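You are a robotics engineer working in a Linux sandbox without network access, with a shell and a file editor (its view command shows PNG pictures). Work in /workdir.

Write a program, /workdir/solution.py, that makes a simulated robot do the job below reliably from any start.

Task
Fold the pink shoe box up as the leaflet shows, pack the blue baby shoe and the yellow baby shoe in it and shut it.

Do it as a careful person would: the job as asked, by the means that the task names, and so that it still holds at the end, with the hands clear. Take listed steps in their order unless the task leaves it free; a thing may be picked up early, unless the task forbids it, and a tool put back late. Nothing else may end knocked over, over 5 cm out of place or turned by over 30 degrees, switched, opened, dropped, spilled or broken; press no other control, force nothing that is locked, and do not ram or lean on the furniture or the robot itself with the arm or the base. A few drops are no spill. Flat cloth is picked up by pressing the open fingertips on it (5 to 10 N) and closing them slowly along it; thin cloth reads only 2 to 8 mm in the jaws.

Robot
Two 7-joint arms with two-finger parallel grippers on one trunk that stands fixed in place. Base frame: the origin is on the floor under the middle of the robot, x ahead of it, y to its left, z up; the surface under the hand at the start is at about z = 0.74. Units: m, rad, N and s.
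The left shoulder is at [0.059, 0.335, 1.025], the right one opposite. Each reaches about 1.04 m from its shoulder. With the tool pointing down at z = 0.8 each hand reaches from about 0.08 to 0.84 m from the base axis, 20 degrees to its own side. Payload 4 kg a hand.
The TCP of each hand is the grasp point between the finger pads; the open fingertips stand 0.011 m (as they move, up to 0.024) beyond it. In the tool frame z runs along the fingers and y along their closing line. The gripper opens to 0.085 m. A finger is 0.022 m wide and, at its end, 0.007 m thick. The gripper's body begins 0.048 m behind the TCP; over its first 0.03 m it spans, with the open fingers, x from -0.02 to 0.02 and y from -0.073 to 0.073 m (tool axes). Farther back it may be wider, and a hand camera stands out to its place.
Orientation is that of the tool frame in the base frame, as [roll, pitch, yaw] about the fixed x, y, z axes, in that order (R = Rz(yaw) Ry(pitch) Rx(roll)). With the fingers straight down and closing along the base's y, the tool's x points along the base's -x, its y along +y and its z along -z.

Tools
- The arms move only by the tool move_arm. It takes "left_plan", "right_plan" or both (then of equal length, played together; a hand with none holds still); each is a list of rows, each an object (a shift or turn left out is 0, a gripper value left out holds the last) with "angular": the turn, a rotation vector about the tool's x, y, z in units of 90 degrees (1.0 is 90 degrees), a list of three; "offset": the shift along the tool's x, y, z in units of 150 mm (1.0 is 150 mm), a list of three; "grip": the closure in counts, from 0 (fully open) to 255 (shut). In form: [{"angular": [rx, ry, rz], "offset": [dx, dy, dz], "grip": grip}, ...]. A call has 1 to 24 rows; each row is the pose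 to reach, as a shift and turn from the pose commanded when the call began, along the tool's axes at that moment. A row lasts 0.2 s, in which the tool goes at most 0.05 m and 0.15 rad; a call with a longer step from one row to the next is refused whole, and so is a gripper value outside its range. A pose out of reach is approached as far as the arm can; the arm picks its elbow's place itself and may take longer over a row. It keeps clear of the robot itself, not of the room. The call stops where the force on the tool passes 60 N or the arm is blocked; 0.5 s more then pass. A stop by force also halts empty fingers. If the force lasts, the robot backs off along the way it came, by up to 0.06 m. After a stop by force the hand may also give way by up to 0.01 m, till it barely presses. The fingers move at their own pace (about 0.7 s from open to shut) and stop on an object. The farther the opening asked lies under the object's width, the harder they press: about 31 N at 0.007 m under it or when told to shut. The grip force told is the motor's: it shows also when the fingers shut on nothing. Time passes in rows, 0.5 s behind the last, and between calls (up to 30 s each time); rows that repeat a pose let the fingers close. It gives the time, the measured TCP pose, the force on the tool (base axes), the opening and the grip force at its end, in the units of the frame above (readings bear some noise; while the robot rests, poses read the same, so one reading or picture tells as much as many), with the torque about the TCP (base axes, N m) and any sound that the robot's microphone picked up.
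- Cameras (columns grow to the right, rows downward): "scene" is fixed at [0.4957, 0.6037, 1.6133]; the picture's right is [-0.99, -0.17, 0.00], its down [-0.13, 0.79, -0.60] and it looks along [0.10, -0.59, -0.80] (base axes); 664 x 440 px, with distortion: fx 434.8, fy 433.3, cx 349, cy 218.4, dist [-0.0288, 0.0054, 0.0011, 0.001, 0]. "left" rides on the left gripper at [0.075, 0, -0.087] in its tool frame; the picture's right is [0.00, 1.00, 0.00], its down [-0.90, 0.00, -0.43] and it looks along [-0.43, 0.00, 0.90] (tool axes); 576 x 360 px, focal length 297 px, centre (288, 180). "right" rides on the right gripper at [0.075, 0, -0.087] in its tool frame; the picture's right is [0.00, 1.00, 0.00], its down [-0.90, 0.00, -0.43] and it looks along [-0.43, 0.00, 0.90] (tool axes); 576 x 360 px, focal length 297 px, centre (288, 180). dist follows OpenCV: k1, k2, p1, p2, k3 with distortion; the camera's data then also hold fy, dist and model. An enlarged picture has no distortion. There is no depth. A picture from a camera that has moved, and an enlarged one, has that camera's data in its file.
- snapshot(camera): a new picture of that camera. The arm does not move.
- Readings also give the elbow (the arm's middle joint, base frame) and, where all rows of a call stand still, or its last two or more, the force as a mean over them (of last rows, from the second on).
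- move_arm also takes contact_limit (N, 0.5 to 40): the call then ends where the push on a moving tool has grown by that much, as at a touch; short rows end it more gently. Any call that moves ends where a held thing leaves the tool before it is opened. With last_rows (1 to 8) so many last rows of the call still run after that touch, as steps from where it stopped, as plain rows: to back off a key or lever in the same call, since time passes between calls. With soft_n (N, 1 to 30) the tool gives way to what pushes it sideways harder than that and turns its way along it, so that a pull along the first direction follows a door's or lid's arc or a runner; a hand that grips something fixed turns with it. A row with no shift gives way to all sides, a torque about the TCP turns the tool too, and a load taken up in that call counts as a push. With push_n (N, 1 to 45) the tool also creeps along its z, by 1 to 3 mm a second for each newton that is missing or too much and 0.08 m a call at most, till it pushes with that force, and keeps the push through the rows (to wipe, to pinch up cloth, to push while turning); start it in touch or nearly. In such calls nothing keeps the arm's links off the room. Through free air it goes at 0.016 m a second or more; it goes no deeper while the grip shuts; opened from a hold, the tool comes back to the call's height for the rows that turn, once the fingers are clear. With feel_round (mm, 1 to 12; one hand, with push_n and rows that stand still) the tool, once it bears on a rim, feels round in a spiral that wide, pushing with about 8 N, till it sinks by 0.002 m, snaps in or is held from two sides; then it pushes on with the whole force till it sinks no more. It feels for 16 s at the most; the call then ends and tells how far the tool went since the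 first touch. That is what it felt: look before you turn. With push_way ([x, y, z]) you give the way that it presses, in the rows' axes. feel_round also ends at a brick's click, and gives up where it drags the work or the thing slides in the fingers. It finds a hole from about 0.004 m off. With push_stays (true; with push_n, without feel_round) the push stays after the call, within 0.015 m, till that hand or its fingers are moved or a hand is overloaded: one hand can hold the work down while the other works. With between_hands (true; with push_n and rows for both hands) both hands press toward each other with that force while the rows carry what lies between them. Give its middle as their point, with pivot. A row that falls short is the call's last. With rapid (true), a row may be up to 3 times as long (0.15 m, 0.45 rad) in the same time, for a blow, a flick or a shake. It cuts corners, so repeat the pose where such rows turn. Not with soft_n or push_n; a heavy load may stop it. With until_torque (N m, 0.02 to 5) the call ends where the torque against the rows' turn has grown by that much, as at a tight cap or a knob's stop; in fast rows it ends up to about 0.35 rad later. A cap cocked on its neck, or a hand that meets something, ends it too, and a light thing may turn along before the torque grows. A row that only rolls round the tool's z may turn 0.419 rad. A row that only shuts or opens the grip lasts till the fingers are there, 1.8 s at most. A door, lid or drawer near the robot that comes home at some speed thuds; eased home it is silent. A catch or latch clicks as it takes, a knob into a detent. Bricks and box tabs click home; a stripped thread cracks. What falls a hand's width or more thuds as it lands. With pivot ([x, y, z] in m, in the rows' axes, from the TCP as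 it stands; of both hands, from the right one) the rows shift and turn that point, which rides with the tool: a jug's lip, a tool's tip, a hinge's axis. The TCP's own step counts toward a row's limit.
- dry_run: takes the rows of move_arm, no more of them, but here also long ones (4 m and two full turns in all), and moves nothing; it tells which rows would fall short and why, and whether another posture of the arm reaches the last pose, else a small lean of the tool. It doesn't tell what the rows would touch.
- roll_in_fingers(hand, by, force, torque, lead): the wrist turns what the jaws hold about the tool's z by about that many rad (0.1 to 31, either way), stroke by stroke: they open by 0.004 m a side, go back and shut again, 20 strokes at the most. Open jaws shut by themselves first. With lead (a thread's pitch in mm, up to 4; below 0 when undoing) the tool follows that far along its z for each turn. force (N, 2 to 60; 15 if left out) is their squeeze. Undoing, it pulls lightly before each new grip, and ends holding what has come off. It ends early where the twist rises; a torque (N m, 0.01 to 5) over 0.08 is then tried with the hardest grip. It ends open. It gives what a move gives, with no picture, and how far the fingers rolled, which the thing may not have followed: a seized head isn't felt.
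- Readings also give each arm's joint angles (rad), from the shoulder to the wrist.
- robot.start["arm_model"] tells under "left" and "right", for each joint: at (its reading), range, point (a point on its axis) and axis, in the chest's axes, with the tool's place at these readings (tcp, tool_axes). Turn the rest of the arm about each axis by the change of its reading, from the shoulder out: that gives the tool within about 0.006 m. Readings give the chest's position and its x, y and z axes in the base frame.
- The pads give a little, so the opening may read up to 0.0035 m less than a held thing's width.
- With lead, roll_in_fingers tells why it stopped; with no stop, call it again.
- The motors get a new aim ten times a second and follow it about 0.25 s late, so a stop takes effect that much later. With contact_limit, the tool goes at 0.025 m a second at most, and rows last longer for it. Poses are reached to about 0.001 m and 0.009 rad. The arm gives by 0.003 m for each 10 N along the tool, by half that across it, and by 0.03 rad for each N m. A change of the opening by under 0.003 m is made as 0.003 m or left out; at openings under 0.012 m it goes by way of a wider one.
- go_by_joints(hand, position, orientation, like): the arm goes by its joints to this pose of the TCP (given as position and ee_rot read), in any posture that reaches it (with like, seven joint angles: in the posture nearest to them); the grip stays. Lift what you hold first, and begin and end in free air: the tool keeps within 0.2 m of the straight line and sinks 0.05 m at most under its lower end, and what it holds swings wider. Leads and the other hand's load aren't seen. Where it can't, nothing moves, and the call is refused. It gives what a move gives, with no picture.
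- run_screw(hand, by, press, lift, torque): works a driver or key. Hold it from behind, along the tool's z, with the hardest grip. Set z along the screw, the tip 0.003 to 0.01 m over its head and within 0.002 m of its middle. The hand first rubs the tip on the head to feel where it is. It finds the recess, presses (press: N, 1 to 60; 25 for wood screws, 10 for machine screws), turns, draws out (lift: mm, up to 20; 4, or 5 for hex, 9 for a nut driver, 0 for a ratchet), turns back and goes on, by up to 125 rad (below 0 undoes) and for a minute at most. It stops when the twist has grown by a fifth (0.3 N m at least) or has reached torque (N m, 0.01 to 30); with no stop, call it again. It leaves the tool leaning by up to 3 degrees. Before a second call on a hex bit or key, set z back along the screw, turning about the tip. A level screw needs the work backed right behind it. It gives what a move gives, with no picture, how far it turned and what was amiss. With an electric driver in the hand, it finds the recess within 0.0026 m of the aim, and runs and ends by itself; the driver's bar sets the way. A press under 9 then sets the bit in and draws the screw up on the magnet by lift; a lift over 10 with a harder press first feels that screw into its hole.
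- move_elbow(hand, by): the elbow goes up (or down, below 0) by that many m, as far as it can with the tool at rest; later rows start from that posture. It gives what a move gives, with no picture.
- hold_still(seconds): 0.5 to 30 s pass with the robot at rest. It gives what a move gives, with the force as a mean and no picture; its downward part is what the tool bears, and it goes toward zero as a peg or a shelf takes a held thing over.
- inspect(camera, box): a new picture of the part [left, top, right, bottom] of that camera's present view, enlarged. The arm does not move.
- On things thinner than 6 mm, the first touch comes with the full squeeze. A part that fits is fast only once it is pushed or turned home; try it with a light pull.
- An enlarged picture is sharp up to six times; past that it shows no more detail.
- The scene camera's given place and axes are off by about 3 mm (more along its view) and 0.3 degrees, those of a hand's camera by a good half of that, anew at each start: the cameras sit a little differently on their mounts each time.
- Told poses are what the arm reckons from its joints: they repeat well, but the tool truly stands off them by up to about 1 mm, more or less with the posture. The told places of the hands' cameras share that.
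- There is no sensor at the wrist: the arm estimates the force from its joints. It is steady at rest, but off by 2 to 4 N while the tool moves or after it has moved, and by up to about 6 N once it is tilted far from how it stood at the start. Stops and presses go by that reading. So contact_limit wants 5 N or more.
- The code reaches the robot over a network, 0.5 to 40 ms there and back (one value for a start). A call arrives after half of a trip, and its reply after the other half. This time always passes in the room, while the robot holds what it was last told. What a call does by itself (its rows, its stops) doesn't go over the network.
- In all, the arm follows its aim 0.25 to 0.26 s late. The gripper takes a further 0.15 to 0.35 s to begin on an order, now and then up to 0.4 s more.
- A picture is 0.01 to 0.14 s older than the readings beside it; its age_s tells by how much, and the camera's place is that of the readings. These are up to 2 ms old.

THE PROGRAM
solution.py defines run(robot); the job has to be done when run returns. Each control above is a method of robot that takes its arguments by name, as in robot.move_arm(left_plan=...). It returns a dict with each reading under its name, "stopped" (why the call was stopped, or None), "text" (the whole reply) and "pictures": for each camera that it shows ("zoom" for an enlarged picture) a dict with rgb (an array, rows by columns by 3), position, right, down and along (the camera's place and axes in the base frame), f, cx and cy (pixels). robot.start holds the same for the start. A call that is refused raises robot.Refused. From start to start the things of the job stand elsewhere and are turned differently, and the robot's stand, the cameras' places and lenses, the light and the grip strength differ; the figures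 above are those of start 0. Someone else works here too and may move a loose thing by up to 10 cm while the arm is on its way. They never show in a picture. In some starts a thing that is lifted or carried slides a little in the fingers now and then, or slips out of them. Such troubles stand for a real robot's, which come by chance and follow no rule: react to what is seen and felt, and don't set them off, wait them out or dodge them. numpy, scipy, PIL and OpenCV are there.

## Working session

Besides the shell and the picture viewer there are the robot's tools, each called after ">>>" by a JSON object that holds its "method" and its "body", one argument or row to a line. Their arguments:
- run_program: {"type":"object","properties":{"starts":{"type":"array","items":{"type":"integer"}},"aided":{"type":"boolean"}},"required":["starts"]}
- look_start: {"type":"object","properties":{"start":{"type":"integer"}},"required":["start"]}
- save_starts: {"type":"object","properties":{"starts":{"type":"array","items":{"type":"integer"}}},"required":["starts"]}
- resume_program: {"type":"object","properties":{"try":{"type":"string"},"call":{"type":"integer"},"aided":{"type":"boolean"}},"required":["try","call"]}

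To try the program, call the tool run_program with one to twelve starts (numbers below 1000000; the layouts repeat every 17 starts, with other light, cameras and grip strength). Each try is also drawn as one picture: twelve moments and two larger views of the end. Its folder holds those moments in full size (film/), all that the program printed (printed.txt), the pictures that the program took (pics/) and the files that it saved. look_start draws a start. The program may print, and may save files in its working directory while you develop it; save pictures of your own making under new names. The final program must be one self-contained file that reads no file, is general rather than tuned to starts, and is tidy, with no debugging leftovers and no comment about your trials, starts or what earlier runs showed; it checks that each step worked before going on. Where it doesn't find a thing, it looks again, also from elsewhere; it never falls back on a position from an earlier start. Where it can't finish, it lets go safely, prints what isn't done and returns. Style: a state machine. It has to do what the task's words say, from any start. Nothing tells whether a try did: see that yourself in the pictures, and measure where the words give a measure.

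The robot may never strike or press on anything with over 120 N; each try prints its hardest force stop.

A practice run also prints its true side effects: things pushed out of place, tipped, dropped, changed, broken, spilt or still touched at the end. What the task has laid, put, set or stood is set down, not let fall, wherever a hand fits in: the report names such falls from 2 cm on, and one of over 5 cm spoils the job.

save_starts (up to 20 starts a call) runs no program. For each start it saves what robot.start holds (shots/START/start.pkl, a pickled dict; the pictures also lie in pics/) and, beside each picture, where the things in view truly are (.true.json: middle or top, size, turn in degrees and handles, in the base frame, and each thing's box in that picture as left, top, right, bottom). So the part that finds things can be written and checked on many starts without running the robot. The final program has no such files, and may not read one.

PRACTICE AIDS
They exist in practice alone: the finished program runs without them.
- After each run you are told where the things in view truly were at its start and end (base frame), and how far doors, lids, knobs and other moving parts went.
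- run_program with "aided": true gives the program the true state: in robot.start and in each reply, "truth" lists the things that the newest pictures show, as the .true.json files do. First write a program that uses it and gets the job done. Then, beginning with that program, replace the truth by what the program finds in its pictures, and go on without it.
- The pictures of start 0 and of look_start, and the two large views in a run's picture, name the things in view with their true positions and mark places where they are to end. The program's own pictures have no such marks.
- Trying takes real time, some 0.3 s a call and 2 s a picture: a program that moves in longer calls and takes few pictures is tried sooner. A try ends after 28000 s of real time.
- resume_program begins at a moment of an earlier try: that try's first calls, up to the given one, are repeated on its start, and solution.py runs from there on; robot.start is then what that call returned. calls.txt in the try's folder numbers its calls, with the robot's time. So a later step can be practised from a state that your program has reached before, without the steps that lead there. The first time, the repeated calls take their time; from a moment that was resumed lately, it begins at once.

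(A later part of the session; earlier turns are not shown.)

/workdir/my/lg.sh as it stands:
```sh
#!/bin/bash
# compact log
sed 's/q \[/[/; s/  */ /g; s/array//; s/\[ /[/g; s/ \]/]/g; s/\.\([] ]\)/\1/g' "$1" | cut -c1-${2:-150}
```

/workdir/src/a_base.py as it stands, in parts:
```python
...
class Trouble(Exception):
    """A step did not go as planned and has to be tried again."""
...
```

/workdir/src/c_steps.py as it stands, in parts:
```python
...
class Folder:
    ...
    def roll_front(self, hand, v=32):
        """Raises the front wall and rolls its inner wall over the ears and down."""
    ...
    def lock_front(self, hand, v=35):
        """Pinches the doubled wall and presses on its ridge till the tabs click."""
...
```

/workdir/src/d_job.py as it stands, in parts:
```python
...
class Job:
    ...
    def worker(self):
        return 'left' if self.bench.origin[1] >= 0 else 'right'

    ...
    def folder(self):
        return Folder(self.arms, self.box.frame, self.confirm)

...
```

>>> {"method": "run_program", "body": {
  "starts": [47,48,49,50,51,52,53,54]
}}

```text
start 47: the program ran to its end; ended at 457 s after 226 calls; force stops 0; side effects: none; picture: runs/044_start47/film.png
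truly, at the start (base frame, m): pink shoe box middle [0.525, -0.114, 0.741], turned -60.0 degrees; blue baby shoe middle [0.492, 0.157, 0.755], turned -1.0 degrees; pink shoe box inside top [0.527, -0.114, 0.743], turned -60.0 degrees; yellow baby shoe middle [0.475, -0.378, 0.755], turned 35.0 degrees; pink shoe box left back ear middle [0.55, 0.042, 0.741], turned to 0.0 degrees (shut 90.0, open 0.0); pink shoe box left lid wing middle [0.642, 0.082, 0.741], turned to 0.0 degrees (shut 90.0, open 0.0); pink shoe box left side middle [0.464, -0.008, 0.741], turned to 0.0 degrees (shut 90.0, open 0.0); pink shoe box back wall middle [0.612, -0.064, 0.741], turned to -0.0 degrees (shut 90.0, open 0.0); pink shoe box right front ear middle [0.5, -0.271, 0.741], turned to -0.0 degrees (shut 90.0, open 0.0); pink shoe box lid middle [0.695, -0.016, 0.741], turned to 0.0 degrees (shut 90.0, open 0.0); pink shoe box left front ear middle [0.377, -0.058, 0.741], turned to -0.0 degrees (shut 90.0, open 0.0); pink shoe box inner wall middle [0.386, -0.194, 0.741], turned to -0.0 degrees (shut 90.0, open 0.0); pink shoe box wall top middle [0.412, -0.18, 0.741], turned to -0.0 degrees (shut 90.0, open 0.0); pink shoe box front wall middle [0.438, -0.165, 0.741], turned to -0.0 degrees (shut 90.0, open 0.0); pink shoe box right side middle [0.587, -0.221, 0.741], turned to 0.0 degrees (shut 90.0, open 0.0); pink shoe box lid flap middle [0.774, 0.029, 0.741], turned to 0.0 degrees (shut 90.0, open 0.0)
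truly, at the end (base frame, m): pink shoe box middle [0.4, -0.038, 0.741], turned -90.0 degrees; blue baby shoe middle [0.51, 0.198, 0.755], turned 2.0 degrees; pink shoe box inside top [0.402, -0.038, 0.743], turned -90.0 degrees; yellow baby shoe middle [0.475, -0.378, 0.755], turned 35.0 degrees; pink shoe box right side middle [0.4, -0.138, 0.768], turned to 83.3 degrees (shut 90.0, open 0.0); pink shoe box left side middle [0.4, 0.062, 0.768], turned to 82.5 degrees (shut 90.0, open 0.0); pink shoe box right front ear middle [0.325, -0.109, 0.771], turned to 82.6 degrees (shut 90.0, open 0.0); pink shoe box left front ear middle [0.325, 0.033, 0.772], turned to 82.8 degrees (shut 90.0, open 0.0); pink shoe box right back ear middle [0.474, -0.109, 0.771], turned to 83.7 degrees (shut 90.0, open 0.0); pink shoe box left back ear middle [0.473, 0.033, 0.772], turned to 85.1 degrees (shut 90.0, open 0.0); pink shoe box inner wall middle [0.252, -0.038, 0.773], turned to -0.1 degrees (shut 90.0, open 0.0); pink shoe box front wall middle [0.299, -0.038, 0.745], turned to 6.7 degrees (shut 90.0, open 0.0); pink shoe box wall top middle [0.271, -0.038, 0.75], turned to 43.5 degrees (shut 90.0, open 0.0); pink shoe box back wall middle [0.501, -0.038, 0.742], turned to 0.1 degrees (shut 90.0, open 0.0); pink shoe box right lid wing middle [0.599, -0.15, 0.742], turned to 0.1 degrees (shut 90.0, open 0.0); pink shoe box left lid wing middle [0.599, 0.074, 0.742], turned to 0.1 degrees (shut 90.0, open 0.0)
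truly, parts that move: pink shoe box left back ear turns from 90 (shut) to 0 (open) degrees: 0 at the start, -26.7 to 148.8 on the way, 85.1 at the end; pink shoe box left lid wing turns from 90 (shut) to 0 (open) degrees: 0 at the start, 0 to 0.1 on the way, 0.1 at the end; pink shoe box left side turns from 90 (shut) to 0 (open) degrees: 0 at the start, 0 to 145.9 on the way, 82.5 at the end; pink shoe box back wall turns from 90 (shut) to 0 (open) degrees: -0 at the start, -0.1 to 0.2 on the way, 0.1 at the end; pink shoe box right front ear turns from 90 (shut) to 0 (open) degrees: -0 at the start, -28.6 to 144.3 on the way, 82.6 at the end; pink shoe box lid turns from 90 (shut) to 0 (open) degrees: 0 at the start, -0.2 to 0 on the way, -0.1 at the end; pink shoe box left front ear turns from 90 (shut) to 0 (open) degrees: -0 at the start, -26.7 to 145.2 on the way, 82.8 at the end; pink shoe box inner wall turns from 90 (shut) to 0 (open) degrees: -0 at the start, -1.6 to 14 on the way, -0.1 at the end
front: the inner wall has not come over
front: the inner wall has not come over
front: the inner wall has not come over
front: the inner wall has not come over
front: the inner wall has not come over
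Not done: front, left wing, right wing, flap, back, blue shoe, yellow shoe, lid

start 48: the program ran to its end; ended at 457 s after 216 calls; force stops 0; side effects: none; picture: runs/044_start48/film.png
truly, at the start (base frame, m): pink shoe box middle [0.41, 0.033, 0.741], turned -63.0 degrees; blue baby shoe middle [0.384, 0.413, 0.755], turned -122.0 degrees; pink shoe box inside top [0.411, 0.034, 0.743], turned -63.0 degrees; yellow baby shoe middle [0.402, -0.229, 0.755], turned 110.0 degrees; pink shoe box right front ear middle [0.377, -0.122, 0.741], turned to -0.0 degrees (shut 90.0, open 0.0); pink shoe box left lid wing middle [0.536, 0.224, 0.741], turned to 0.0 degrees (shut 90.0, open 0.0); pink shoe box left back ear middle [0.443, 0.188, 0.741], turned to 0.0 degrees (shut 90.0, open 0.0); pink shoe box right side middle [0.466, -0.077, 0.741], turned to 0.0 degrees (shut 90.0, open 0.0); pink shoe box left side middle [0.354, 0.142, 0.741], turned to 0.0 degrees (shut 90.0, open 0.0); pink shoe box right back ear middle [0.555, -0.031, 0.741], turned to 0.0 degrees (shut 90.0, open 0.0); pink shoe box front wall middle [0.32, -0.013, 0.741], turned to -0.0 degrees (shut 90.0, open 0.0); pink shoe box lid middle [0.584, 0.123, 0.741], turned to 0.0 degrees (shut 90.0, open 0.0); pink shoe box wall top middle [0.294, -0.027, 0.741], turned to -0.0 degrees (shut 90.0, open 0.0); pink shoe box back wall middle [0.5, 0.079, 0.741], turned to -0.0 degrees (shut 90.0, open 0.0); pink shoe box inner wall middle [0.268, -0.04, 0.741], turned to -0.0 degrees (shut 90.0, open 0.0); pink shoe box lid flap middle [0.665, 0.165, 0.741], turned to 0.0 degrees (shut 90.0, open 0.0)
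truly, at the end (base frame, m): pink shoe box middle [0.393, 0.038, 0.741], turned -90.0 degrees; blue baby shoe middle [0.384, 0.413, 0.755], turned -122.0 degrees; pink shoe box inside top [0.395, 0.038, 0.743], turned -90.0 degrees; yellow baby shoe middle [0.402, -0.229, 0.755], turned 110.0 degrees; pink shoe box left side middle [0.393, 0.137, 0.768], turned to 84.2 degrees (shut 90.0, open 0.0); pink shoe box right side middle [0.393, -0.062, 0.768], turned to 82.8 degrees (shut 90.0, open 0.0); pink shoe box left front ear middle [0.319, 0.108, 0.771], turned to 82.4 degrees (shut 90.0, open 0.0); pink shoe box right front ear middle [0.319, -0.033, 0.771], turned to 83.2 degrees (shut 90.0, open 0.0); pink shoe box left back ear middle [0.467, 0.108, 0.771], turned to 83.9 degrees (shut 90.0, open 0.0); pink shoe box right back ear middle [0.467, -0.033, 0.771], turned to 84.8 degrees (shut 90.0, open 0.0); pink shoe box inner wall middle [0.246, 0.038, 0.773], turned to 0.1 degrees (shut 90.0, open 0.0); pink shoe box front wall middle [0.293, 0.038, 0.745], turned to 6.6 degrees (shut 90.0, open 0.0); pink shoe box wall top middle [0.264, 0.038, 0.75], turned to 44.3 degrees (shut 90.0, open 0.0); pink shoe box back wall middle [0.494, 0.037, 0.742], turned to 0.1 degrees (shut 90.0, open 0.0); pink shoe box right lid wing middle [0.593, -0.075, 0.742], turned to 0.1 degrees (shut 90.0, open 0.0); pink shoe box left lid wing middle [0.593, 0.149, 0.742], turned to 0.1 degrees (shut 90.0, open 0.0)
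truly, parts that move: pink shoe box right front ear turns from 90 (shut) to 0 (open) degrees: -0 at the start, -27.9 to 145.4 on the way, 83.2 at the end; pink shoe box left lid wing turns from 90 (shut) to 0 (open) degrees: 0 at the start, 0 to 0.1 on the way, 0.1 at the end; pink shoe box left back ear turns from 90 (shut) to 0 (open) degrees: 0 at the start, -27.9 to 146.6 on the way, 83.9 at the end; pink shoe box right side turns from 90 (shut) to 0 (open) degrees: 0 at the start, 0 to 146.7 on the way, 82.8 at the end; pink shoe box left side turns from 90 (shut) to 0 (open) degrees: 0 at the start, 0 to 146.9 on the way, 84.2 at the end; pink shoe box right back ear turns from 90 (shut) to 0 (open) degrees: 0 at the start, -27.9 to 148.3 on the way, 84.8 at the end; pink shoe box front wall turns from 90 (shut) to 0 (open) degrees: -0 at the start, -0 to 17.3 on the way, 6.6 at the end; pink shoe box lid turns from 90 (shut) to 0 (open) degrees: 0 at the start, -0.2 to 0.1 on the way, -0.2 at the end
front: the inner wall has not come over
front: the inner wall has not come over
front: the inner wall has not come over
front: the inner wall has not come over
front: the inner wall has not come over
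Not done: front, left wing, right wing, flap, back, blue shoe, yellow shoe, lid

start 49: the program ran to its end; ended at 414 s after 230 calls; force stops 0; side effects: none; picture: runs/044_start49/film.png
truly, at the start (base frame, m): pink shoe box middle [0.441, 0.015, 0.741], turned -98.0 degrees; blue baby shoe middle [0.403, 0.27, 0.755], turned -162.0 degrees; pink shoe box inside top [0.442, 0.015, 0.743], turned -98.0 degrees; yellow baby shoe middle [0.401, -0.229, 0.755], turned 150.0 degrees; pink shoe box right back ear middle [0.522, -0.121, 0.741], turned to 0.0 degrees (shut 90.0, open 0.0); pink shoe box right side middle [0.423, -0.107, 0.741], turned to 0.0 degrees (shut 90.0, open 0.0); pink shoe box left side middle [0.458, 0.137, 0.741], turned to 0.0 degrees (shut 90.0, open 0.0); pink shoe box left back ear middle [0.557, 0.122, 0.741], turned to 0.0 degrees (shut 90.0, open 0.0); pink shoe box right lid wing middle [0.622, -0.125, 0.741], turned to 0.0 degrees (shut 90.0, open 0.0); pink shoe box left front ear middle [0.359, 0.151, 0.741], turned to -0.0 degrees (shut 90.0, open 0.0); pink shoe box right front ear middle [0.324, -0.092, 0.741], turned to -0.0 degrees (shut 90.0, open 0.0); pink shoe box left lid wing middle [0.654, 0.097, 0.741], turned to 0.0 degrees (shut 90.0, open 0.0); pink shoe box back wall middle [0.54, 0.001, 0.741], turned to -0.0 degrees (shut 90.0, open 0.0); pink shoe box lid middle [0.635, -0.013, 0.741], turned to 0.0 degrees (shut 90.0, open 0.0); pink shoe box front wall middle [0.341, 0.03, 0.741], turned to -0.0 degrees (shut 90.0, open 0.0); pink shoe box wall top middle [0.311, 0.034, 0.741], turned to -0.0 degrees (shut 90.0, open 0.0)
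truly, at the end (base frame, m): pink shoe box middle [0.391, 0.028, 0.741], turned -89.0 degrees; pink shoe box inside top [0.393, 0.028, 0.743], turned -89.0 degrees; pink shoe box right lid wing middle [0.397, -0.063, 0.771], turned to 94.3 degrees (shut 90.0, open 0.0); pink shoe box left lid wing middle [0.394, 0.118, 0.771], turned to 93.8 degrees (shut 90.0, open 0.0); pink shoe box right side middle [0.392, -0.069, 0.768], turned to 89.7 degrees (shut 90.0, open 0.0); pink shoe box left side middle [0.39, 0.124, 0.768], turned to 89.7 degrees (shut 90.0, open 0.0); pink shoe box lid middle [0.398, 0.028, 0.791], turned to 94.9 degrees (shut 90.0, open 0.0); pink shoe box wall top middle [0.32, 0.026, 0.794], turned to 93.7 degrees (shut 90.0, open 0.0); pink shoe box back wall middle [0.466, 0.029, 0.768], turned to 87.8 degrees (shut 90.0, open 0.0); pink shoe box inner wall middle [0.324, 0.027, 0.768], turned to 85.5 degrees (shut 90.0, open 0.0); pink shoe box lid flap middle [0.328, 0.027, 0.766], turned to 84.8 degrees (shut 90.0, open 0.0); pink shoe box front wall middle [0.317, 0.026, 0.768], turned to 89.5 degrees (shut 90.0, open 0.0)
truly, parts that move: pink shoe box right back ear turns from 90 (shut) to 0 (open) degrees: 0 at the start, -27.9 to 147.5 on the way, 89.5 at the end; pink shoe box right side turns from 90 (shut) to 0 (open) degrees: 0 at the start, 0 to 146.9 on the way, 89.7 at the end; pink shoe box left side turns from 90 (shut) to 0 (open) degrees: 0 at the start, 0 to 146.8 on the way, 89.7 at the end; pink shoe box left back ear turns from 90 (shut) to 0 (open) degrees: 0 at the start, -27.9 to 146 on the way, 89.5 at the end; pink shoe box right lid wing turns from 90 (shut) to 0 (open) degrees: 0 at the start, 0 to 161.7 on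 the way, 94.3 at the end; pink shoe box left front ear turns from 90 (shut) to 0 (open) degrees: -0 at the start, -27.9 to 144.9 on the way, 89.6 at the end; pink shoe box right front ear turns from 90 (shut) to 0 (open) degrees: -0 at the start, -27.9 to 145.4 on the way, 89.6 at the end; pink shoe box left lid wing turns from 90 (shut) to 0 (open) degrees: 0 at the start, 0 to 162.4 on the way, 93.8 at the end
The box is folded, packed and shut.

start 50: the program ran to its end; ended at 682 s after 338 calls; force stops 0; side effects: none; picture: runs/044_start50/film.png
truly, at the start (base frame, m): pink shoe box middle [0.472, -0.105, 0.741], turned -99.0 degrees; blue baby shoe middle [0.488, 0.204, 0.755], turned -56.0 degrees; pink shoe box inside top [0.473, -0.105, 0.743], turned -99.0 degrees; yellow baby shoe middle [0.434, -0.357, 0.755], turned 86.0 degrees; pink shoe box left side middle [0.49, 0.017, 0.741], turned to 0.0 degrees (shut 90.0, open 0.0); pink shoe box left back ear middle [0.589, 0.002, 0.741], turned to 0.0 degrees (shut 90.0, open 0.0); pink shoe box left front ear middle [0.391, 0.032, 0.741], turned to -0.0 degrees (shut 90.0, open 0.0); pink shoe box left lid wing middle [0.686, -0.024, 0.741], turned to 0.0 degrees (shut 90.0, open 0.0); pink shoe box right side middle [0.453, -0.227, 0.741], turned to 0.0 degrees (shut 90.0, open 0.0); pink shoe box right back ear middle [0.552, -0.241, 0.741], turned to 0.0 degrees (shut 90.0, open 0.0); pink shoe box back wall middle [0.571, -0.12, 0.741], turned to -0.0 degrees (shut 90.0, open 0.0); pink shoe box right front ear middle [0.354, -0.211, 0.741], turned to -0.0 degrees (shut 90.0, open 0.0); pink shoe box front wall middle [0.372, -0.09, 0.741], turned to -0.0 degrees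 (shut 90.0, open 0.0); pink shoe box wall top middle [0.342, -0.085, 0.741], turned to -0.0 degrees (shut 90.0, open 0.0); pink shoe box lid middle [0.666, -0.134, 0.741], turned to 0.0 degrees (shut 90.0, open 0.0); pink shoe box right lid wing middle [0.652, -0.245, 0.741], turned to 0.0 degrees (shut 90.0, open 0.0)
truly, at the end (base frame, m): pink shoe box middle [0.391, -0.032, 0.741], turned -91.0 degrees; pink shoe box inside top [0.393, -0.033, 0.743], turned -91.0 degrees; pink shoe box left lid wing middle [0.397, 0.058, 0.771], turned to 94.1 degrees (shut 90.0, open 0.0); pink shoe box right lid wing middle [0.395, -0.123, 0.771], turned to 93.2 degrees (shut 90.0, open 0.0); pink shoe box left side middle [0.392, 0.064, 0.768], turned to 89.7 degrees (shut 90.0, open 0.0); pink shoe box right side middle [0.39, -0.129, 0.768], turned to 89.7 degrees (shut 90.0, open 0.0); pink shoe box lid middle [0.398, -0.033, 0.791], turned to 94.9 degrees (shut 90.0, open 0.0); pink shoe box wall top middle [0.32, -0.032, 0.794], turned to 92.2 degrees (shut 90.0, open 0.0); pink shoe box back wall middle [0.466, -0.033, 0.768], turned to 87.8 degrees (shut 90.0, open 0.0); pink shoe box inner wall middle [0.324, -0.032, 0.768], turned to 87.0 degrees (shut 90.0, open 0.0); pink shoe box lid flap middle [0.328, -0.032, 0.766], turned to 84.8 degrees (shut 90.0, open 0.0); pink shoe box front wall middle [0.317, -0.031, 0.768], turned to 89.5 degrees (shut 90.0, open 0.0)
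truly, parts that move: pink shoe box left side turns from 90 (shut) to 0 (open) degrees: 0 at the start, 0 to 146.7 on the way, 89.7 at the end; pink shoe box left back ear turns from 90 (shut) to 0 (open) degrees: 0 at the start, -27.9 to 147 on the way, 89.5 at the end; pink shoe box left front ear turns from 90 (shut) to 0 (open) degrees: -0 at the start, -27.9 to 147.3 on the way, 89.6 at the end; pink shoe box left lid wing turns from 90 (shut) to 0 (open) degrees: 0 at the start, 0 to 161.7 on the way, 94.1 at the end; pink shoe box right side turns from 90 (shut) to 0 (open) degrees: 0 at the start, 0 to 146.3 on the way, 89.7 at the end; pink shoe box right back ear turns from 90 (shut) to 0 (open) degrees: 0 at the start, -27.9 to 145.6 on the way, 89.5 at the end; pink shoe box back wall turns from 90 (shut) to 0 (open) degrees: -0 at the start, -0.2 to 90.5 on the way, 87.8 at the end; pink shoe box right front ear turns from 90 (shut) to 0 (open) degrees: -0 at the start, -27.9 to 149.5 on the way, 89.6 at the end
front: the inner wall has not come over
The box is folded, packed and shut.

start 51: the program ran to its end; ended at 449 s after 214 calls; force stops 0; side effects: none; picture: runs/044_start51/film.png
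truly, at the start (base frame, m): pink shoe box middle [0.545, -0.054, 0.741], turned -51.0 degrees; blue baby shoe middle [0.525, 0.328, 0.755], turned 90.0 degrees; pink shoe box inside top [0.546, -0.053, 0.743], turned -51.0 degrees; yellow baby shoe middle [0.461, -0.307, 0.755], turned 69.0 degrees; pink shoe box left back ear middle [0.547, 0.104, 0.741], turned to 0.0 degrees (shut 90.0, open 0.0); pink shoe box left lid wing middle [0.631, 0.158, 0.741], turned to 0.0 degrees (shut 90.0, open 0.0); pink shoe box left side middle [0.468, 0.042, 0.741], turned to 0.0 degrees (shut 90.0, open 0.0); pink shoe box inner wall middle [0.42, -0.154, 0.741], turned to 0.0 degrees (shut 90.0, open 0.0); pink shoe box wall top middle [0.443, -0.136, 0.741], turned to -0.0 degrees (shut 90.0, open 0.0); pink shoe box front wall middle [0.466, -0.117, 0.741], turned to -0.0 degrees (shut 90.0, open 0.0); pink shoe box back wall middle [0.624, 0.009, 0.741], turned to -0.0 degrees (shut 90.0, open 0.0); pink shoe box lid middle [0.698, 0.068, 0.741], turned to 0.0 degrees (shut 90.0, open 0.0); pink shoe box right front ear middle [0.544, -0.213, 0.741], turned to -0.0 degrees (shut 90.0, open 0.0); pink shoe box left front ear middle [0.39, -0.02, 0.741], turned to -0.0 degrees (shut 90.0, open 0.0); pink shoe box lid flap middle [0.77, 0.125, 0.741], turned to 0.0 degrees (shut 90.0, open 0.0); pink shoe box right side middle [0.622, -0.15, 0.741], turned to 0.0 degrees (shut 90.0, open 0.0)
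truly, at the end (base frame, m): pink shoe box middle [0.398, 0.007, 0.741], turned -91.0 degrees; blue baby shoe middle [0.525, 0.328, 0.755], turned 90.0 degrees; pink shoe box inside top [0.4, 0.007, 0.743], turned -91.0 degrees; yellow baby shoe middle [0.461, -0.307, 0.755], turned 69.0 degrees; pink shoe box right side middle [0.396, -0.092, 0.768], turned to 83.5 degrees (shut 90.0, open 0.0); pink shoe box left front ear middle [0.325, 0.082, 0.773], turned to 83.5 degrees (shut 90.0, open 0.0); pink shoe box left side middle [0.4, 0.109, 0.768], turned to 79.3 degrees (shut 90.0, open 0.0); pink shoe box right front ear middle [0.322, -0.062, 0.771], turned to 82.6 degrees (shut 90.0, open 0.0); pink shoe box left back ear middle [0.473, 0.079, 0.773], turned to 84.3 degrees (shut 90.0, open 0.0); pink shoe box right back ear middle [0.47, -0.064, 0.771], turned to 84.1 degrees (shut 90.0, open 0.0); pink shoe box inner wall middle [0.251, 0.01, 0.774], turned to -0.0 degrees (shut 90.0, open 0.0); pink shoe box front wall middle [0.297, 0.009, 0.745], turned to 6.6 degrees (shut 90.0, open 0.0); pink shoe box wall top middle [0.269, 0.01, 0.75], turned to 45.4 degrees (shut 90.0, open 0.0); pink shoe box back wall middle [0.499, 0.006, 0.742], turned to 0.1 degrees (shut 90.0, open 0.0); pink shoe box right lid wing middle [0.595, -0.108, 0.742], turned to 0.1 degrees (shut 90.0, open 0.0); pink shoe box left lid wing middle [0.599, 0.116, 0.742], turned to 0.1 degrees (shut 90.0, open 0.0)
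truly, parts that move: pink shoe box left back ear turns from 90 (shut) to 0 (open) degrees: 0 at the start, -27.9 to 147.9 on the way, 84.3 at the end; pink shoe box left lid wing turns from 90 (shut) to 0 (open) degrees: 0 at the start, 0 to 0.1 on the way, 0.1 at the end; pink shoe box left side turns from 90 (shut) to 0 (open) degrees: 0 at the start, 0 to 146.8 on the way, 79.3 at the end; pink shoe box inner wall turns from 90 (shut) to 0 (open) degrees: 0 at the start, -1.6 to 14.2 on the way, -0 at the end; pink shoe box wall top turns from 90 (shut) to 0 (open) degrees: -0 at the start, -0.7 to 74.7 on the way, 45.4 at the end; pink shoe box front wall turns from 90 (shut) to 0 (open) degrees: -0 at the start, -0.1 to 17.7 on the way, 6.6 at the end; pink shoe box back wall turns from 90 (shut) to 0 (open) degrees: -0 at the start, -0.1 to 0.2 on the way, 0.1 at the end; pink shoe box lid turns from 90 (shut) to 0 (open) degrees: 0 at the start, -0.1 to 0.1 on the way, -0.1 at the end
front: the inner wall has not come over
front: the inner wall has not come over
front: the inner wall has not come over
front: the inner wall has not come over
front: the inner wall has not come over
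Not done: front, left wing, right wing, flap, back, blue shoe, yellow shoe, lid

start 52: the program ran to its end; ended at 464 s after 215 calls; force stops 0; side effects: none; picture: runs/044_start52/film.png
truly, at the start (base frame, m): pink shoe box middle [0.518, 0.039, 0.741], turned -114.0 degrees; blue baby shoe middle [0.496, 0.306, 0.755], turned 29.0 degrees; pink shoe box inside top [0.52, 0.038, 0.743], turned -114.0 degrees; yellow baby shoe middle [0.509, -0.271, 0.755], turned 53.0 degrees; pink shoe box right back ear middle [0.559, -0.114, 0.741], turned to 0.0 degrees (shut 90.0, open 0.0); pink shoe box right side middle [0.467, -0.073, 0.741], turned to 0.0 degrees (shut 90.0, open 0.0); pink shoe box right lid wing middle [0.654, -0.145, 0.741], turned to 0.0 degrees (shut 90.0, open 0.0); pink shoe box right front ear middle [0.376, -0.032, 0.741], turned to -0.0 degrees (shut 90.0, open 0.0); pink shoe box left front ear middle [0.478, 0.192, 0.741], turned to -0.0 degrees (shut 90.0, open 0.0); pink shoe box back wall middle [0.61, -0.003, 0.741], turned to -0.0 degrees (shut 90.0, open 0.0); pink shoe box lid middle [0.697, -0.042, 0.741], turned to 0.0 degrees (shut 90.0, open 0.0); pink shoe box left side middle [0.569, 0.151, 0.741], turned to 0.0 degrees (shut 90.0, open 0.0); pink shoe box wall top middle [0.399, 0.093, 0.741], turned to -0.0 degrees (shut 90.0, open 0.0); pink shoe box front wall middle [0.426, 0.081, 0.741], turned to -0.0 degrees (shut 90.0, open 0.0); pink shoe box inner wall middle [0.372, 0.105, 0.741], turned to -0.0 degrees (shut 90.0, open 0.0); pink shoe box lid flap middle [0.78, -0.079, 0.741], turned to 0.0 degrees (shut 90.0, open 0.0)
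truly, at the end (base frame, m): pink shoe box middle [0.396, 0.008, 0.741], turned -91.0 degrees; blue baby shoe middle [0.496, 0.306, 0.755], turned 29.0 degrees; pink shoe box inside top [0.398, 0.008, 0.743], turned -91.0 degrees; yellow baby shoe middle [0.509, -0.271, 0.755], turned 53.0 degrees; pink shoe box right side middle [0.395, -0.092, 0.768], turned to 82.6 degrees (shut 90.0, open 0.0); pink shoe box left front ear middle [0.323, 0.081, 0.773], turned to 83.1 degrees (shut 90.0, open 0.0); pink shoe box left side middle [0.397, 0.109, 0.768], turned to 80.2 degrees (shut 90.0, open 0.0); pink shoe box right front ear middle [0.321, -0.062, 0.772], turned to 83.7 degrees (shut 90.0, open 0.0); pink shoe box right back ear middle [0.469, -0.064, 0.772], turned to 83.6 degrees (shut 90.0, open 0.0); pink shoe box left back ear middle [0.47, 0.079, 0.773], turned to 84.8 degrees (shut 90.0, open 0.0); pink shoe box inner wall middle [0.247, 0.01, 0.771], turned to -0.0 degrees (shut 90.0, open 0.0); pink shoe box front wall middle [0.295, 0.009, 0.744], turned to 5.0 degrees (shut 90.0, open 0.0); pink shoe box wall top middle [0.267, 0.01, 0.749], turned to 44.0 degrees (shut 90.0, open 0.0); pink shoe box back wall middle [0.497, 0.007, 0.742], turned to 0.1 degrees (shut 90.0, open 0.0); pink shoe box right lid wing middle [0.594, -0.107, 0.742], turned to 0.1 degrees (shut 90.0, open 0.0); pink shoe box left lid wing middle [0.597, 0.117, 0.742], turned to 0.1 degrees (shut 90.0, open 0.0)
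truly, parts that move: pink shoe box right back ear turns from 90 (shut) to 0 (open) degrees: 0 at the start, -28.6 to 146.2 on the way, 83.6 at the end; pink shoe box right side turns from 90 (shut) to 0 (open) degrees: 0 at the start, 0 to 147 on the way, 82.6 at the end; pink shoe box right lid wing turns from 90 (shut) to 0 (open) degrees: 0 at the start, 0 to 0.1 on the way, 0.1 at the end; pink shoe box right front ear turns from 90 (shut) to 0 (open) degrees: -0 at the start, -28.6 to 145.1 on the way, 83.7 at the end; pink shoe box left front ear turns from 90 (shut) to 0 (open) degrees: -0 at the start, -27.9 to 145.1 on the way, 83.1 at the end; pink shoe box back wall turns from 90 (shut) to 0 (open) degrees: -0 at the start, -0.1 to 0.2 on the way, 0.1 at the end; pink shoe box lid turns from 90 (shut) to 0 (open) degrees: 0 at the start, -0.2 to 0.1 on the way, -0.2 at the end; pink shoe box left side turns from 90 (shut) to 0 (open) degrees: 0 at the start, 0 to 146.8 on the way, 80.2 at the end
front: the inner wall has not come over
front: the inner wall has not come over
front: the inner wall has not come over
front: the inner wall has not come over
front: the inner wall has not come over
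Not done: front, left wing, right wing, flap, back, blue shoe, yellow shoe, lid

start 53: the program ran to its end; ended at 482 s after 270 calls; force stops 1, the hardest at 60 N; side effects: none; picture: runs/044_start53/film.png
truly, at the start (base frame, m): pink shoe box middle [0.393, -0.05, 0.741], turned -82.0 degrees; blue baby shoe middle [0.386, 0.227, 0.755], turned 92.0 degrees; pink shoe box inside top [0.395, -0.049, 0.743], turned -82.0 degrees; yellow baby shoe middle [0.396, -0.303, 0.755], turned 90.0 degrees; pink shoe box left lid wing middle [0.574, 0.09, 0.741], turned to 0.0 degrees (shut 90.0, open 0.0); pink shoe box left back ear middle [0.474, 0.086, 0.741], turned to 0.0 degrees (shut 90.0, open 0.0); pink shoe box right back ear middle [0.51, -0.157, 0.741], turned to 0.0 degrees (shut 90.0, open 0.0); pink shoe box lid middle [0.587, -0.021, 0.741], turned to 0.0 degrees (shut 90.0, open 0.0); pink shoe box back wall middle [0.493, -0.035, 0.741], turned to -0.0 degrees (shut 90.0, open 0.0); pink shoe box left side middle [0.375, 0.072, 0.741], turned to 0.0 degrees (shut 90.0, open 0.0); pink shoe box right side middle [0.411, -0.172, 0.741], turned to 0.0 degrees (shut 90.0, open 0.0); pink shoe box right lid wing middle [0.606, -0.132, 0.741], turned to 0.0 degrees (shut 90.0, open 0.0); pink shoe box lid flap middle [0.677, -0.008, 0.741], turned to 0.0 degrees (shut 90.0, open 0.0); pink shoe box right front ear middle [0.312, -0.186, 0.741], turned to -0.0 degrees (shut 90.0, open 0.0); pink shoe box left front ear middle [0.276, 0.057, 0.741], turned to -0.0 degrees (shut 90.0, open 0.0); pink shoe box front wall middle [0.293, -0.064, 0.741], turned to -0.0 degrees (shut 90.0, open 0.0)
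truly, at the end (base frame, m): pink shoe box middle [0.385, -0.026, 0.741], turned -91.0 degrees; pink shoe box inside top [0.387, -0.026, 0.743], turned -91.0 degrees; pink shoe box right lid wing middle [0.388, -0.117, 0.771], turned to 93.5 degrees (shut 90.0, open 0.0); pink shoe box left lid wing middle [0.392, 0.065, 0.771], turned to 94.1 degrees (shut 90.0, open 0.0); pink shoe box right side middle [0.383, -0.122, 0.768], turned to 89.7 degrees (shut 90.0, open 0.0); pink shoe box left side middle [0.387, 0.071, 0.768], turned to 89.7 degrees (shut 90.0, open 0.0); pink shoe box lid middle [0.392, -0.026, 0.791], turned to 94.9 degrees (shut 90.0, open 0.0); pink shoe box wall top middle [0.314, -0.024, 0.794], turned to 94.0 degrees (shut 90.0, open 0.0); pink shoe box back wall middle [0.461, -0.027, 0.768], turned to 87.8 degrees (shut 90.0, open 0.0); pink shoe box inner wall middle [0.318, -0.024, 0.768], turned to 85.3 degrees (shut 90.0, open 0.0); pink shoe box lid flap middle [0.323, -0.025, 0.766], turned to 84.8 degrees (shut 90.0, open 0.0); pink shoe box front wall middle [0.311, -0.024, 0.768], turned to 89.5 degrees (shut 90.0, open 0.0); duster middle [0.514, 0.455, 0.759], its own corners [[0.583, 0.5, 0.741], [0.562, 0.426, 0.758], [0.424, 0.404, 0.741], [0.427, 0.486, 0.751]], 24% lying open
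truly, parts that move: pink shoe box left lid wing turns from 90 (shut) to 0 (open) degrees: 0 at the start, 0 to 161.9 on the way, 94.1 at the end; pink shoe box left back ear turns from 90 (shut) to 0 (open) degrees: 0 at the start, -33.9 to 146.9 on the way, 89.5 at the end; pink shoe box right back ear turns from 90 (shut) to 0 (open) degrees: 0 at the start, -27.4 to 148.5 on the way, 89.5 at the end; pink shoe box lid turns from 90 (shut) to 0 (open) degrees: 0 at the start, -0.3 to 95 on the way, 94.9 at the end; pink shoe box back wall turns from 90 (shut) to 0 (open) degrees: -0 at the start, -0.9 to 90.5 on the way, 87.8 at the end; pink shoe box left side turns from 90 (shut) to 0 (open) degrees: 0 at the start, 0 to 148.3 on the way, 89.7 at the end; pink shoe box right side turns from 90 (shut) to 0 (open) degrees: 0 at the start, 0 to 146.2 on the way, 89.7 at the end; pink shoe box right lid wing turns from 90 (shut) to 0 (open) degrees: 0 at the start, 0 to 163.2 on the way, 93.5 at the end
front: stopped in row 4 (left hand): the force on the tool passed its limit at 60 N (the readings are from after the stop); the commanded pose is now the measured one
The box is folded, packed and shut.

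start 54: the program ran to its end; ended at 446 s after 215 calls; force stops 0; side effects: none; picture: runs/044_start54/film.png
truly, at the start (base frame, m): pink shoe box middle [0.53, -0.022, 0.741], turned -125.0 degrees; blue baby shoe middle [0.479, 0.315, 0.755], turned -103.0 degrees; pink shoe box inside top [0.531, -0.023, 0.743], turned -125.0 degrees; yellow baby shoe middle [0.479, -0.325, 0.755], turned 159.0 degrees; pink shoe box left front ear middle [0.519, 0.136, 0.741], turned to -0.0 degrees (shut 90.0, open 0.0); pink shoe box inner wall middle [0.399, 0.071, 0.741], turned to -0.0 degrees (shut 90.0, open 0.0); pink shoe box left side middle [0.601, 0.078, 0.741], turned to 0.0 degrees (shut 90.0, open 0.0); pink shoe box wall top middle [0.423, 0.054, 0.741], turned to -0.0 degrees (shut 90.0, open 0.0); pink shoe box front wall middle [0.447, 0.036, 0.741], turned to -0.0 degrees (shut 90.0, open 0.0); pink shoe box right side middle [0.458, -0.123, 0.741], turned to 0.0 degrees (shut 90.0, open 0.0); pink shoe box right back ear middle [0.54, -0.18, 0.741], turned to 0.0 degrees (shut 90.0, open 0.0); pink shoe box right front ear middle [0.377, -0.065, 0.741], turned to -0.0 degrees (shut 90.0, open 0.0); pink shoe box left back ear middle [0.682, 0.02, 0.741], turned to 0.0 degrees (shut 90.0, open 0.0); duster middle [0.614, 0.505, 0.759], its own corners [[0.683, 0.55, 0.741], [0.662, 0.476, 0.758], [0.524, 0.454, 0.741], [0.527, 0.537, 0.751]], 24% lying open; pink shoe box back wall middle [0.612, -0.08, 0.741], turned to -0.0 degrees (shut 90.0, open 0.0); pink shoe box right lid wing middle [0.627, -0.229, 0.741], turned to 0.0 degrees (shut 90.0, open 0.0)
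truly, at the end (base frame, m): pink shoe box middle [0.396, 0.007, 0.741], turned -91.0 degrees; blue baby shoe middle [0.479, 0.315, 0.755], turned -103.0 degrees; pink shoe box inside top [0.398, 0.007, 0.743], turned -91.0 degrees; yellow baby shoe middle [0.479, -0.325, 0.755], turned 159.0 degrees; pink shoe box right side middle [0.395, -0.092, 0.768], turned to 83.9 degrees (shut 90.0, open 0.0); pink shoe box left side middle [0.398, 0.108, 0.768], turned to 80.1 degrees (shut 90.0, open 0.0); pink shoe box left front ear middle [0.323, 0.08, 0.773], turned to 83.7 degrees (shut 90.0, open 0.0); pink shoe box right front ear middle [0.321, -0.062, 0.771], turned to 82.9 degrees (shut 90.0, open 0.0); pink shoe box left back ear middle [0.471, 0.078, 0.773], turned to 84.0 degrees (shut 90.0, open 0.0); pink shoe box right back ear middle [0.469, -0.064, 0.771], turned to 83.7 degrees (shut 90.0, open 0.0); pink shoe box inner wall middle [0.249, 0.009, 0.774], turned to -0.1 degrees (shut 90.0, open 0.0); pink shoe box front wall middle [0.296, 0.008, 0.745], turned to 6.8 degrees (shut 90.0, open 0.0); pink shoe box wall top middle [0.267, 0.009, 0.751], turned to 44.7 degrees (shut 90.0, open 0.0); pink shoe box back wall middle [0.497, 0.006, 0.742], turned to 0.1 degrees (shut 90.0, open 0.0); pink shoe box right lid wing middle [0.594, -0.108, 0.742], turned to 0.1 degrees (shut 90.0, open 0.0); pink shoe box left lid wing middle [0.597, 0.116, 0.742], turned to 0.1 degrees (shut 90.0, open 0.0)
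truly, parts that move: pink shoe box left front ear turns from 90 (shut) to 0 (open) degrees: -0 at the start, -27.9 to 146.2 on the way, 83.7 at the end; pink shoe box inner wall turns from 90 (shut) to 0 (open) degrees: -0 at the start, -1.6 to 14.5 on the way, -0.1 at the end; pink shoe box left side turns from 90 (shut) to 0 (open) degrees: 0 at the start, 0 to 146.8 on the way, 80.1 at the end; pink shoe box wall top turns from 90 (shut) to 0 (open) degrees: -0 at the start, -0.7 to 74.4 on the way, 44.7 at the end; pink shoe box front wall turns from 90 (shut) to 0 (open) degrees: -0 at the start, -0.1 to 18.1 on the way, 6.8 at the end; pink shoe box right side turns from 90 (shut) to 0 (open) degrees: 0 at the start, 0 to 147.2 on the way, 83.9 at the end; pink shoe box right back ear turns from 90 (shut) to 0 (open) degrees: 0 at the start, -29 to 146.4 on the way, 83.7 at the end; pink shoe box right front ear turns from 90 (shut) to 0 (open) degrees: -0 at the start, -29.1 to 145 on the way, 82.9 at the end
front: the inner wall has not come over
front: the inner wall has not come over
front: the inner wall has not come over
front: the inner wall has not come over
front: the inner wall has not come over
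Not done: front, left wing, right wing, flap, back, blue shoe, yellow shoe, lid
```

```bash
cd /workdir; for s in 47 48 51 49 50 53; do echo == $s; my/lg.sh runs/044_start$s/log.txt 200 | grep -A24 "STATE right ears" | grep -v "360\.\| 28 \|LOOK\|STATE" | sed -n 3,10p | sed 's/ j \[.*//; s/ w 0.0//'; done
```

```text
== 47
114 197.6 r [204.9 -45 739.7 179 0 0 0] give [-7.6 -0.9 -0.3] F [-11.9 -2.2 -0.1]
115 202.3 r [234.6 -45.5 802.6 179 0 0 0] give [-0.1 0.3 0.9] F [-1 -0.1 -0.9]
116 204.8 r [188.3 -56.7 740.5 179 0 0 0] give [-0.7 -0.1 0.4] F [2 -1.5 -0.9]
117 208.5 r [227.7 -57.4 793.2 179 0 0 0] give [-2.7 0.1 0.3] F [-4.4 -1.5 1.6]
118 210.8 r [261.2 -58 808.5 179 0 0 0] give [-0.7 0.4 -0.1] F [-2.6 -1.6 0.6]
119 214.9 r [343.7 -59.4 795.4 179 0 0 0] give [-0.3 -0.4 0.4] F [-0.9 -1.4 -0.5]
120 218.1 r [352.9 -59.5 794.9 89 0 0 0] give [-0.2 -0 0.6] F [-1.6 -1.3 -1]
121 220.2 r [320.2 -59 794.9 89 0 0 65.4] give [-0.1 -0.2 0.6] w 65.5 F [0.9 -1.1 -0.1]
== 48
102 188.0 l [199.4 48.3 739.7 180.2 0 0 0] give [-6.6 0.2 0.2] F [-11.7 -0.8 2]
103 192.8 l [230.1 48.4 802.6 180.2 0 0 0] give [-0.6 -0.4 -0.2] F [-2.8 -0.1 -0.7]
104 195.3 l [184 60.3 740.5 180.2 0 0 0] give [-0.5 -0.4 -0.3] F [-0.9 1 -0.1]
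105 199.0 l [223.4 60.4 793.2 180.2 0 0 0] give [-2.8 0.2 0.6] F [-6.4 1.5 1.1]
106 201.4 l [256.9 60.5 808.5 180.2 0 0 0] give [-1.1 -0.1 0] F [-3 -0.3 0.5]
107 205.5 l [339.4 60.9 795.4 180.2 0 0 0] give [-0.4 0.1 -0.6] F [-2.3 -0.7 0.1]
108 208.6 l [348.7 60.9 794.9 270.2 0 0 0] give [-0.7 -0.6 0.2] F [-1.4 1.2 -0.8]
109 210.8 l [316 60.8 794.9 270.2 0 0 65.4] give [-0.2 0.5 0.2] w 65.5 F [-0.3 -0.7 -1.1]
== 51
101 181.8 l [205.3 24.5 739.7 179.2 0 0 0] give [-7.2 0.2 -0.7] F [-9.1 0.6 2.3]
102 186.5 l [235.4 24.1 802.6 179.2 0 0 0] give [-0.1 -0.6 0.2] F [2.2 -0.6 -1.2]
103 189.7 l [189.5 36.8 740.5 179.2 0 0 0] give [0.6 -0.6 -0.4] F [2.2 -0.9 2.7]
104 193.4 l [228.9 36.2 793.2 179.2 0 0 0] give [-1.9 -0.6 0.2] F [-2.9 0.9 3]
105 195.8 l [262.4 35.8 808.5 179.2 0 0 0] give [-0.4 -0.8 0.1] F [-2.4 -0.4 -0.1]
106 200.6 l [344.9 34.6 795.4 179.2 0 0 0] give [0.4 -0.4 -0.1] F [0.4 -1.5 0.8]
107 203.7 l [354.1 34.5 794.9 269.2 0 0 0] give [-0.2 -0.2 0.1] F [2 -0.6 0.8]
108 205.8 l [321.4 34.9 794.9 269.2 0 0 65.4] give [-0.5 -0 0.2] w 66.0 F [3 0.3 -0.2]
== 49
102 177.9 l [205.2 43.2 739.7 180.1 0 0 0] give [-8 0.4 -0.7] F [-13.9 -1.3 0.3]
103 182.6 l [234.5 43.2 802.6 180.1 0 0 0] give [-2.9 0.7 0.1] F [-6.1 0.5 1.9]
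104 185.1 l [188.4 55.1 740.5 180.1 0 0 0] give [-0.9 0.4 0.4] F [-0.3 -0.3 -0.7]
105 188.8 l [227.8 55.2 793.2 180.1 0 0 0] give [-0.6 -0.3 -0.4] F [-3.7 -0.8 -1.2]
106 191.1 l [261.3 55.3 808.5 180.1 0 0 0] give [-1.6 -0.4 0.9] F [-4.9 -0.1 -0.2]
107 195.2 l [343.8 55.5 795.4 180.1 0 0 0] give [1.3 -0.8 2.8] F [-1 -1.9 4.9]
108 198.3 l [353 55.5 794.9 270.1 0 0 0] give [0.6 0.2 1.2] F [-1.5 -0.5 2.6]
109 200.4 l [320.4 55.4 794.9 270.1 0 0 65.4] give [0.8 -0.6 2.3] w 66.0 F [0.7 -0.9 2.3]
== 50
111 184.1 r [204.7 -44.4 739.7 178.9 0 0 0] give [-8.1 -1.5 -0.9] F [-14.6 0.4 1.5]
112 188.8 r [233.9 -45 802.6 178.9 0 0 0] give [0 0.1 0.4] F [-0.2 -1.2 -2]
113 191.5 r [187.6 -56.1 740.5 178.9 0 0 0] give [-1 0.2 0.4] F [0.4 0.3 -0.6]
114 195.2 r [227 -56.8 793.2 178.9 0 0 0] give [-0.5 0.3 -0] F [-0.2 -0.3 -1.4]
115 197.6 r [260.4 -57.5 808.5 178.9 0 0 0] give [-0.1 -0.1 0.2] F [-0.1 0.5 -0.1]
116 201.7 r [342.9 -59.1 795.4 178.9 0 0 0] give [-0.3 0 0.2] F [-0.6 2.4 0.1]
117 204.8 r [352.2 -59.3 794.9 88.9 0 0 0] give [-0.5 -0.3 -0.3] F [-1.5 2.9 -0.1]
118 206.9 r [319.5 -58.7 794.9 88.9 0 0 65.4] give [-0.8 -0.3 0.2] w 65.1 F [2.8 4 -1.8]
== 53
127 214.6 r [198.8 -46.3 739.7 179.7 0 0 0] give [-14.2 0.2 0.4] F [-24.9 2.5 4.6]
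 TEXT 128 ['stopped in row 4 (left hand): the force on the tool passed its limit at 60 N (the readings']
128 215.9 r [192.9 -46.8 743.5 179.8 1.4 0.3 0] give [0 0 0] F [1.4 0.5 -0.7]
129 218.8 l [413.9 -0.5 865 359.8 27.1 -0.2 0] give [0.3 -0.5 -0.7] F [0.2 -2.2 1.8]
130 221.9 r [193.1 -46.9 865 179.8 1.2 0.2 0] give [-0.4 -0.7 0.8] F [0 0.1 -1.3]
131 225.2 l [346.3 102.6 955 180 10 0 0] give [0.6 -0.3 -0.1] F [0.6 -0.5 1]
131 225.2 r [346.3 -157.4 955 180 10 0 0] give [-0.7 -0.2 1] F [-0.4 1.4 -0.5]
135 234.6 r [184.2 -47.2 860 179.8 0 0 0] give [-0.5 -0.6 0.7] F [-0.1 1.5 -1.1]
```

```bash
cd /workdir && grep "STATE right ears" runs/044_start{47,48,50,51,52,54}/log.txt | cut -c1-110; cat > src/x1.py <<'E'
def go(job):
    arms=job.arms; mv=arms.move; n=[0]
    def split(paths,**k):
        n[0]+=1
        if n[0] in (6,8,9,10) :
            for i in range(max(map(len,paths.values()))): mv({h:[p[min(i,len(p)-1)]] for h,p in paths.items()},**k)
        elif n[0]>10: raise Trouble('end')
        else: return mv(paths,**k)
    arms.move=split
    f=job.folder()
    try: f.roll_front(job.worker()); f.lock_front(job.worker())
    except Trouble as t: print(t)
E
sed -n '/def roll_front/,/def lock_front/p' src/c_steps.py | tail -32; my/lg.sh runs/044_start51/log.txt 100 | grep -A12 "STATE right ears"
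```

```text
runs/044_start47/log.txt:STATE right ears v 15 n 107 t 185.5 seen True ok True [392.5 -28.2] -1.0 RFE=83 RBE=8
runs/044_start48/log.txt:STATE right ears v 13 n 95 t 175.7 seen True ok True [386.8  29.1] 0.2 RS=83 RFE=85 R
runs/044_start50/log.txt:STATE right ears v 15 n 104 t 171.4 seen True ok True [392.4 -28.1] -1.1 RFE=84 RBE=8
runs/044_start51/log.txt:STATE right ears v 13 n 94 t 169.3 seen True ok True [392.3   2. ] -0.8 RFE=83 RBE=84
runs/044_start52/log.txt:STATE right ears v 13 n 95 t 174.9 seen True ok True [389.7   1.7] -0.6 RS=83 RFE=85 
runs/044_start54/log.txt:STATE right ears v 13 n 95 t 167.5 seen True ok True [391.2   1.7] -0.6 RFE=84 RBE=84
            point = ([-FLOOR_U, SKIN] + WALL * back_and_up(front) + RIDGE * back_and_up(front + 70)
                     + 37 * back_and_up(slope) + back_and_up(slope + 90))
            return straddle(point, point[0] - outer_finger)

        move, holder = self.arms.move, OTHER[hand]
        held = self.hold_and_approach(hand, face((FRONT_END - 10, 10), 20), (26, 27), 360, (28, 0), 11, 120)
        braced = self.box.shifted(held, [-6, 0, 0])
        move({hand: [face((FRONT_END + ahead, -0.3), 20) for ahead in (-10, 2, 8)],
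              holder: [held, held, braced]}, step=5)
        felt = 7.2 + self.arms.give(hand)[0]
        if abs(felt) < 4:
            self.box = self.box.moved(felt, 0)
        move({hand: [face(on_inner_wall(front, slope, RIDGE + INNER) + [lead, -1.5], 20) for front, slope, lead in (
            (0, 8, 8), (0, 16, 8.5), (1, 25, 8.5), (4, 35, 7.5), (7, 44, 6.5), (10, 53, 6), (12, 66, 5))]}, step=4)
        move({hand: [face((-168, 36), 20), face((FRONT_END - 8, 15), 20), face((FRONT_END - 8, 0.5))],
              holder: [held]}, step=10)
        move({hand: [face((FRONT_END + 5, 5)), hook(5, 18, 7, 8), hook(10, 28, 6, 8), hook(16, 40, 5, 8)],
              holder: [braced]}, step=5)
        move({hand: [hook(22, 54, 4, 9), hook(26, 64, 4, 12)], holder: [braced, held]}, step=5)
        move({hand: [carry(*folds) for folds in ((32, 76), (40, 85), (50, 91), (60, 95), (70, 98), (80, 100))]},
             step=6)
        top = on_inner_wall(80, 180, 45) - [0, 2.5]
        move({hand: [straddle(top, 0)]})
        move({hand: [straddle(top, gap) for gap in np.linspace(8, top[0] + 104, 8)]}, step=5)
        move({hand: [tuck(80, 188, -104), tuck(80, 198, -102), tuck(80, 208, -96)]}, step=5)
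        move({hand: [tuck(82, 215, -84), tuck(85, 225, -80), tuck(87, 235, -78)]}, step=5)
        move({hand: [tuck(88, 245, -77), tuck(89, 255, -76)]}, step=5)
        move({hand: [straddle((-69, 19), 0)] * 5}, step=6)
        if self.arms.width(hand) < 5:
            raise Trouble('the inner wall has not come over')

    def lock_front(self, hand, v=35):
STATE right ears v 13 n 94 t 169.3 seen True ok True [392.3 2] -0.8 RFE=83 RBE=84 b[124 325 88] y[70
95 173.5 l [187.3 24.8 860 179.2 0 0 0] give [-0.2 -0.2 0.3] w 0.0 F [3 0.8 2.9] j [29 25 -50 120 26
95 173.5 r [418 -25.4 860 -0.8 28 -0.4 0] give [-0.4 0.4 0.1] w 0.0 F [-1.3 2.3 0.3] j [45 51 30 70 
LOOK 14 n 98 misfit before [0.0, 0.0]
99 178.1 l [187.3 24.8 750 179.2 0 0 0] give [-0.3 -0.2 0.4] w 0.0 F [0.9 -0.3 1.4] j [44 37 -32 127
99 178.1 r [418 -25.4 754 -0.8 28 -0.4 0] give [-0 0.5 -0] w 0.0 F [-1.2 0.9 1.6] j [17 62 -29 71 9 
100 179.4 r [418 -25.4 729 -0.8 28 -0.4 0] give [-0.2 -0.3 18.1] w 0.0 F [-7.6 -6.6 36.2] j [16 63 -
101 181.8 l [205.3 24.5 739.7 179.2 0 0 0] give [-7.2 0.2 -0.7] w 0.0 F [-9.1 0.6 2.3] j [42 40 -32 
101 181.8 r [412 -25.3 729 -0.8 28 -0.4 0] give [6.1 -0.2 18] w 0.0 F [0.4 -5.8 33.3] j [16 62 -30 7
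102 186.5 l [235.4 24.1 802.6 179.2 0 0 0] give [-0.1 -0.6 0.2] w 0.0 F [2.2 -0.6 -1.2] j [30 34 -42
103 189.7 l [189.5 36.8 740.5 179.2 0 0 0] give [0.6 -0.6 -0.4] w 0.0 F [2.2 -0.9 2.7] j [44 38 -30 
103 189.7 r [418 -25.4 729 -0.8 28 -0.4 0] give [0.5 0.2 18.1] w 0.0 F [-8.6 -6.6 35.3] j [16 63 -30
104 193.4 l [228.9 36.2 793.2 179.2 0 0 0] give [-1.9 -0.6 0.2] w 0.0 F [-2.9 0.9 3] j [30 34 -42 12
```

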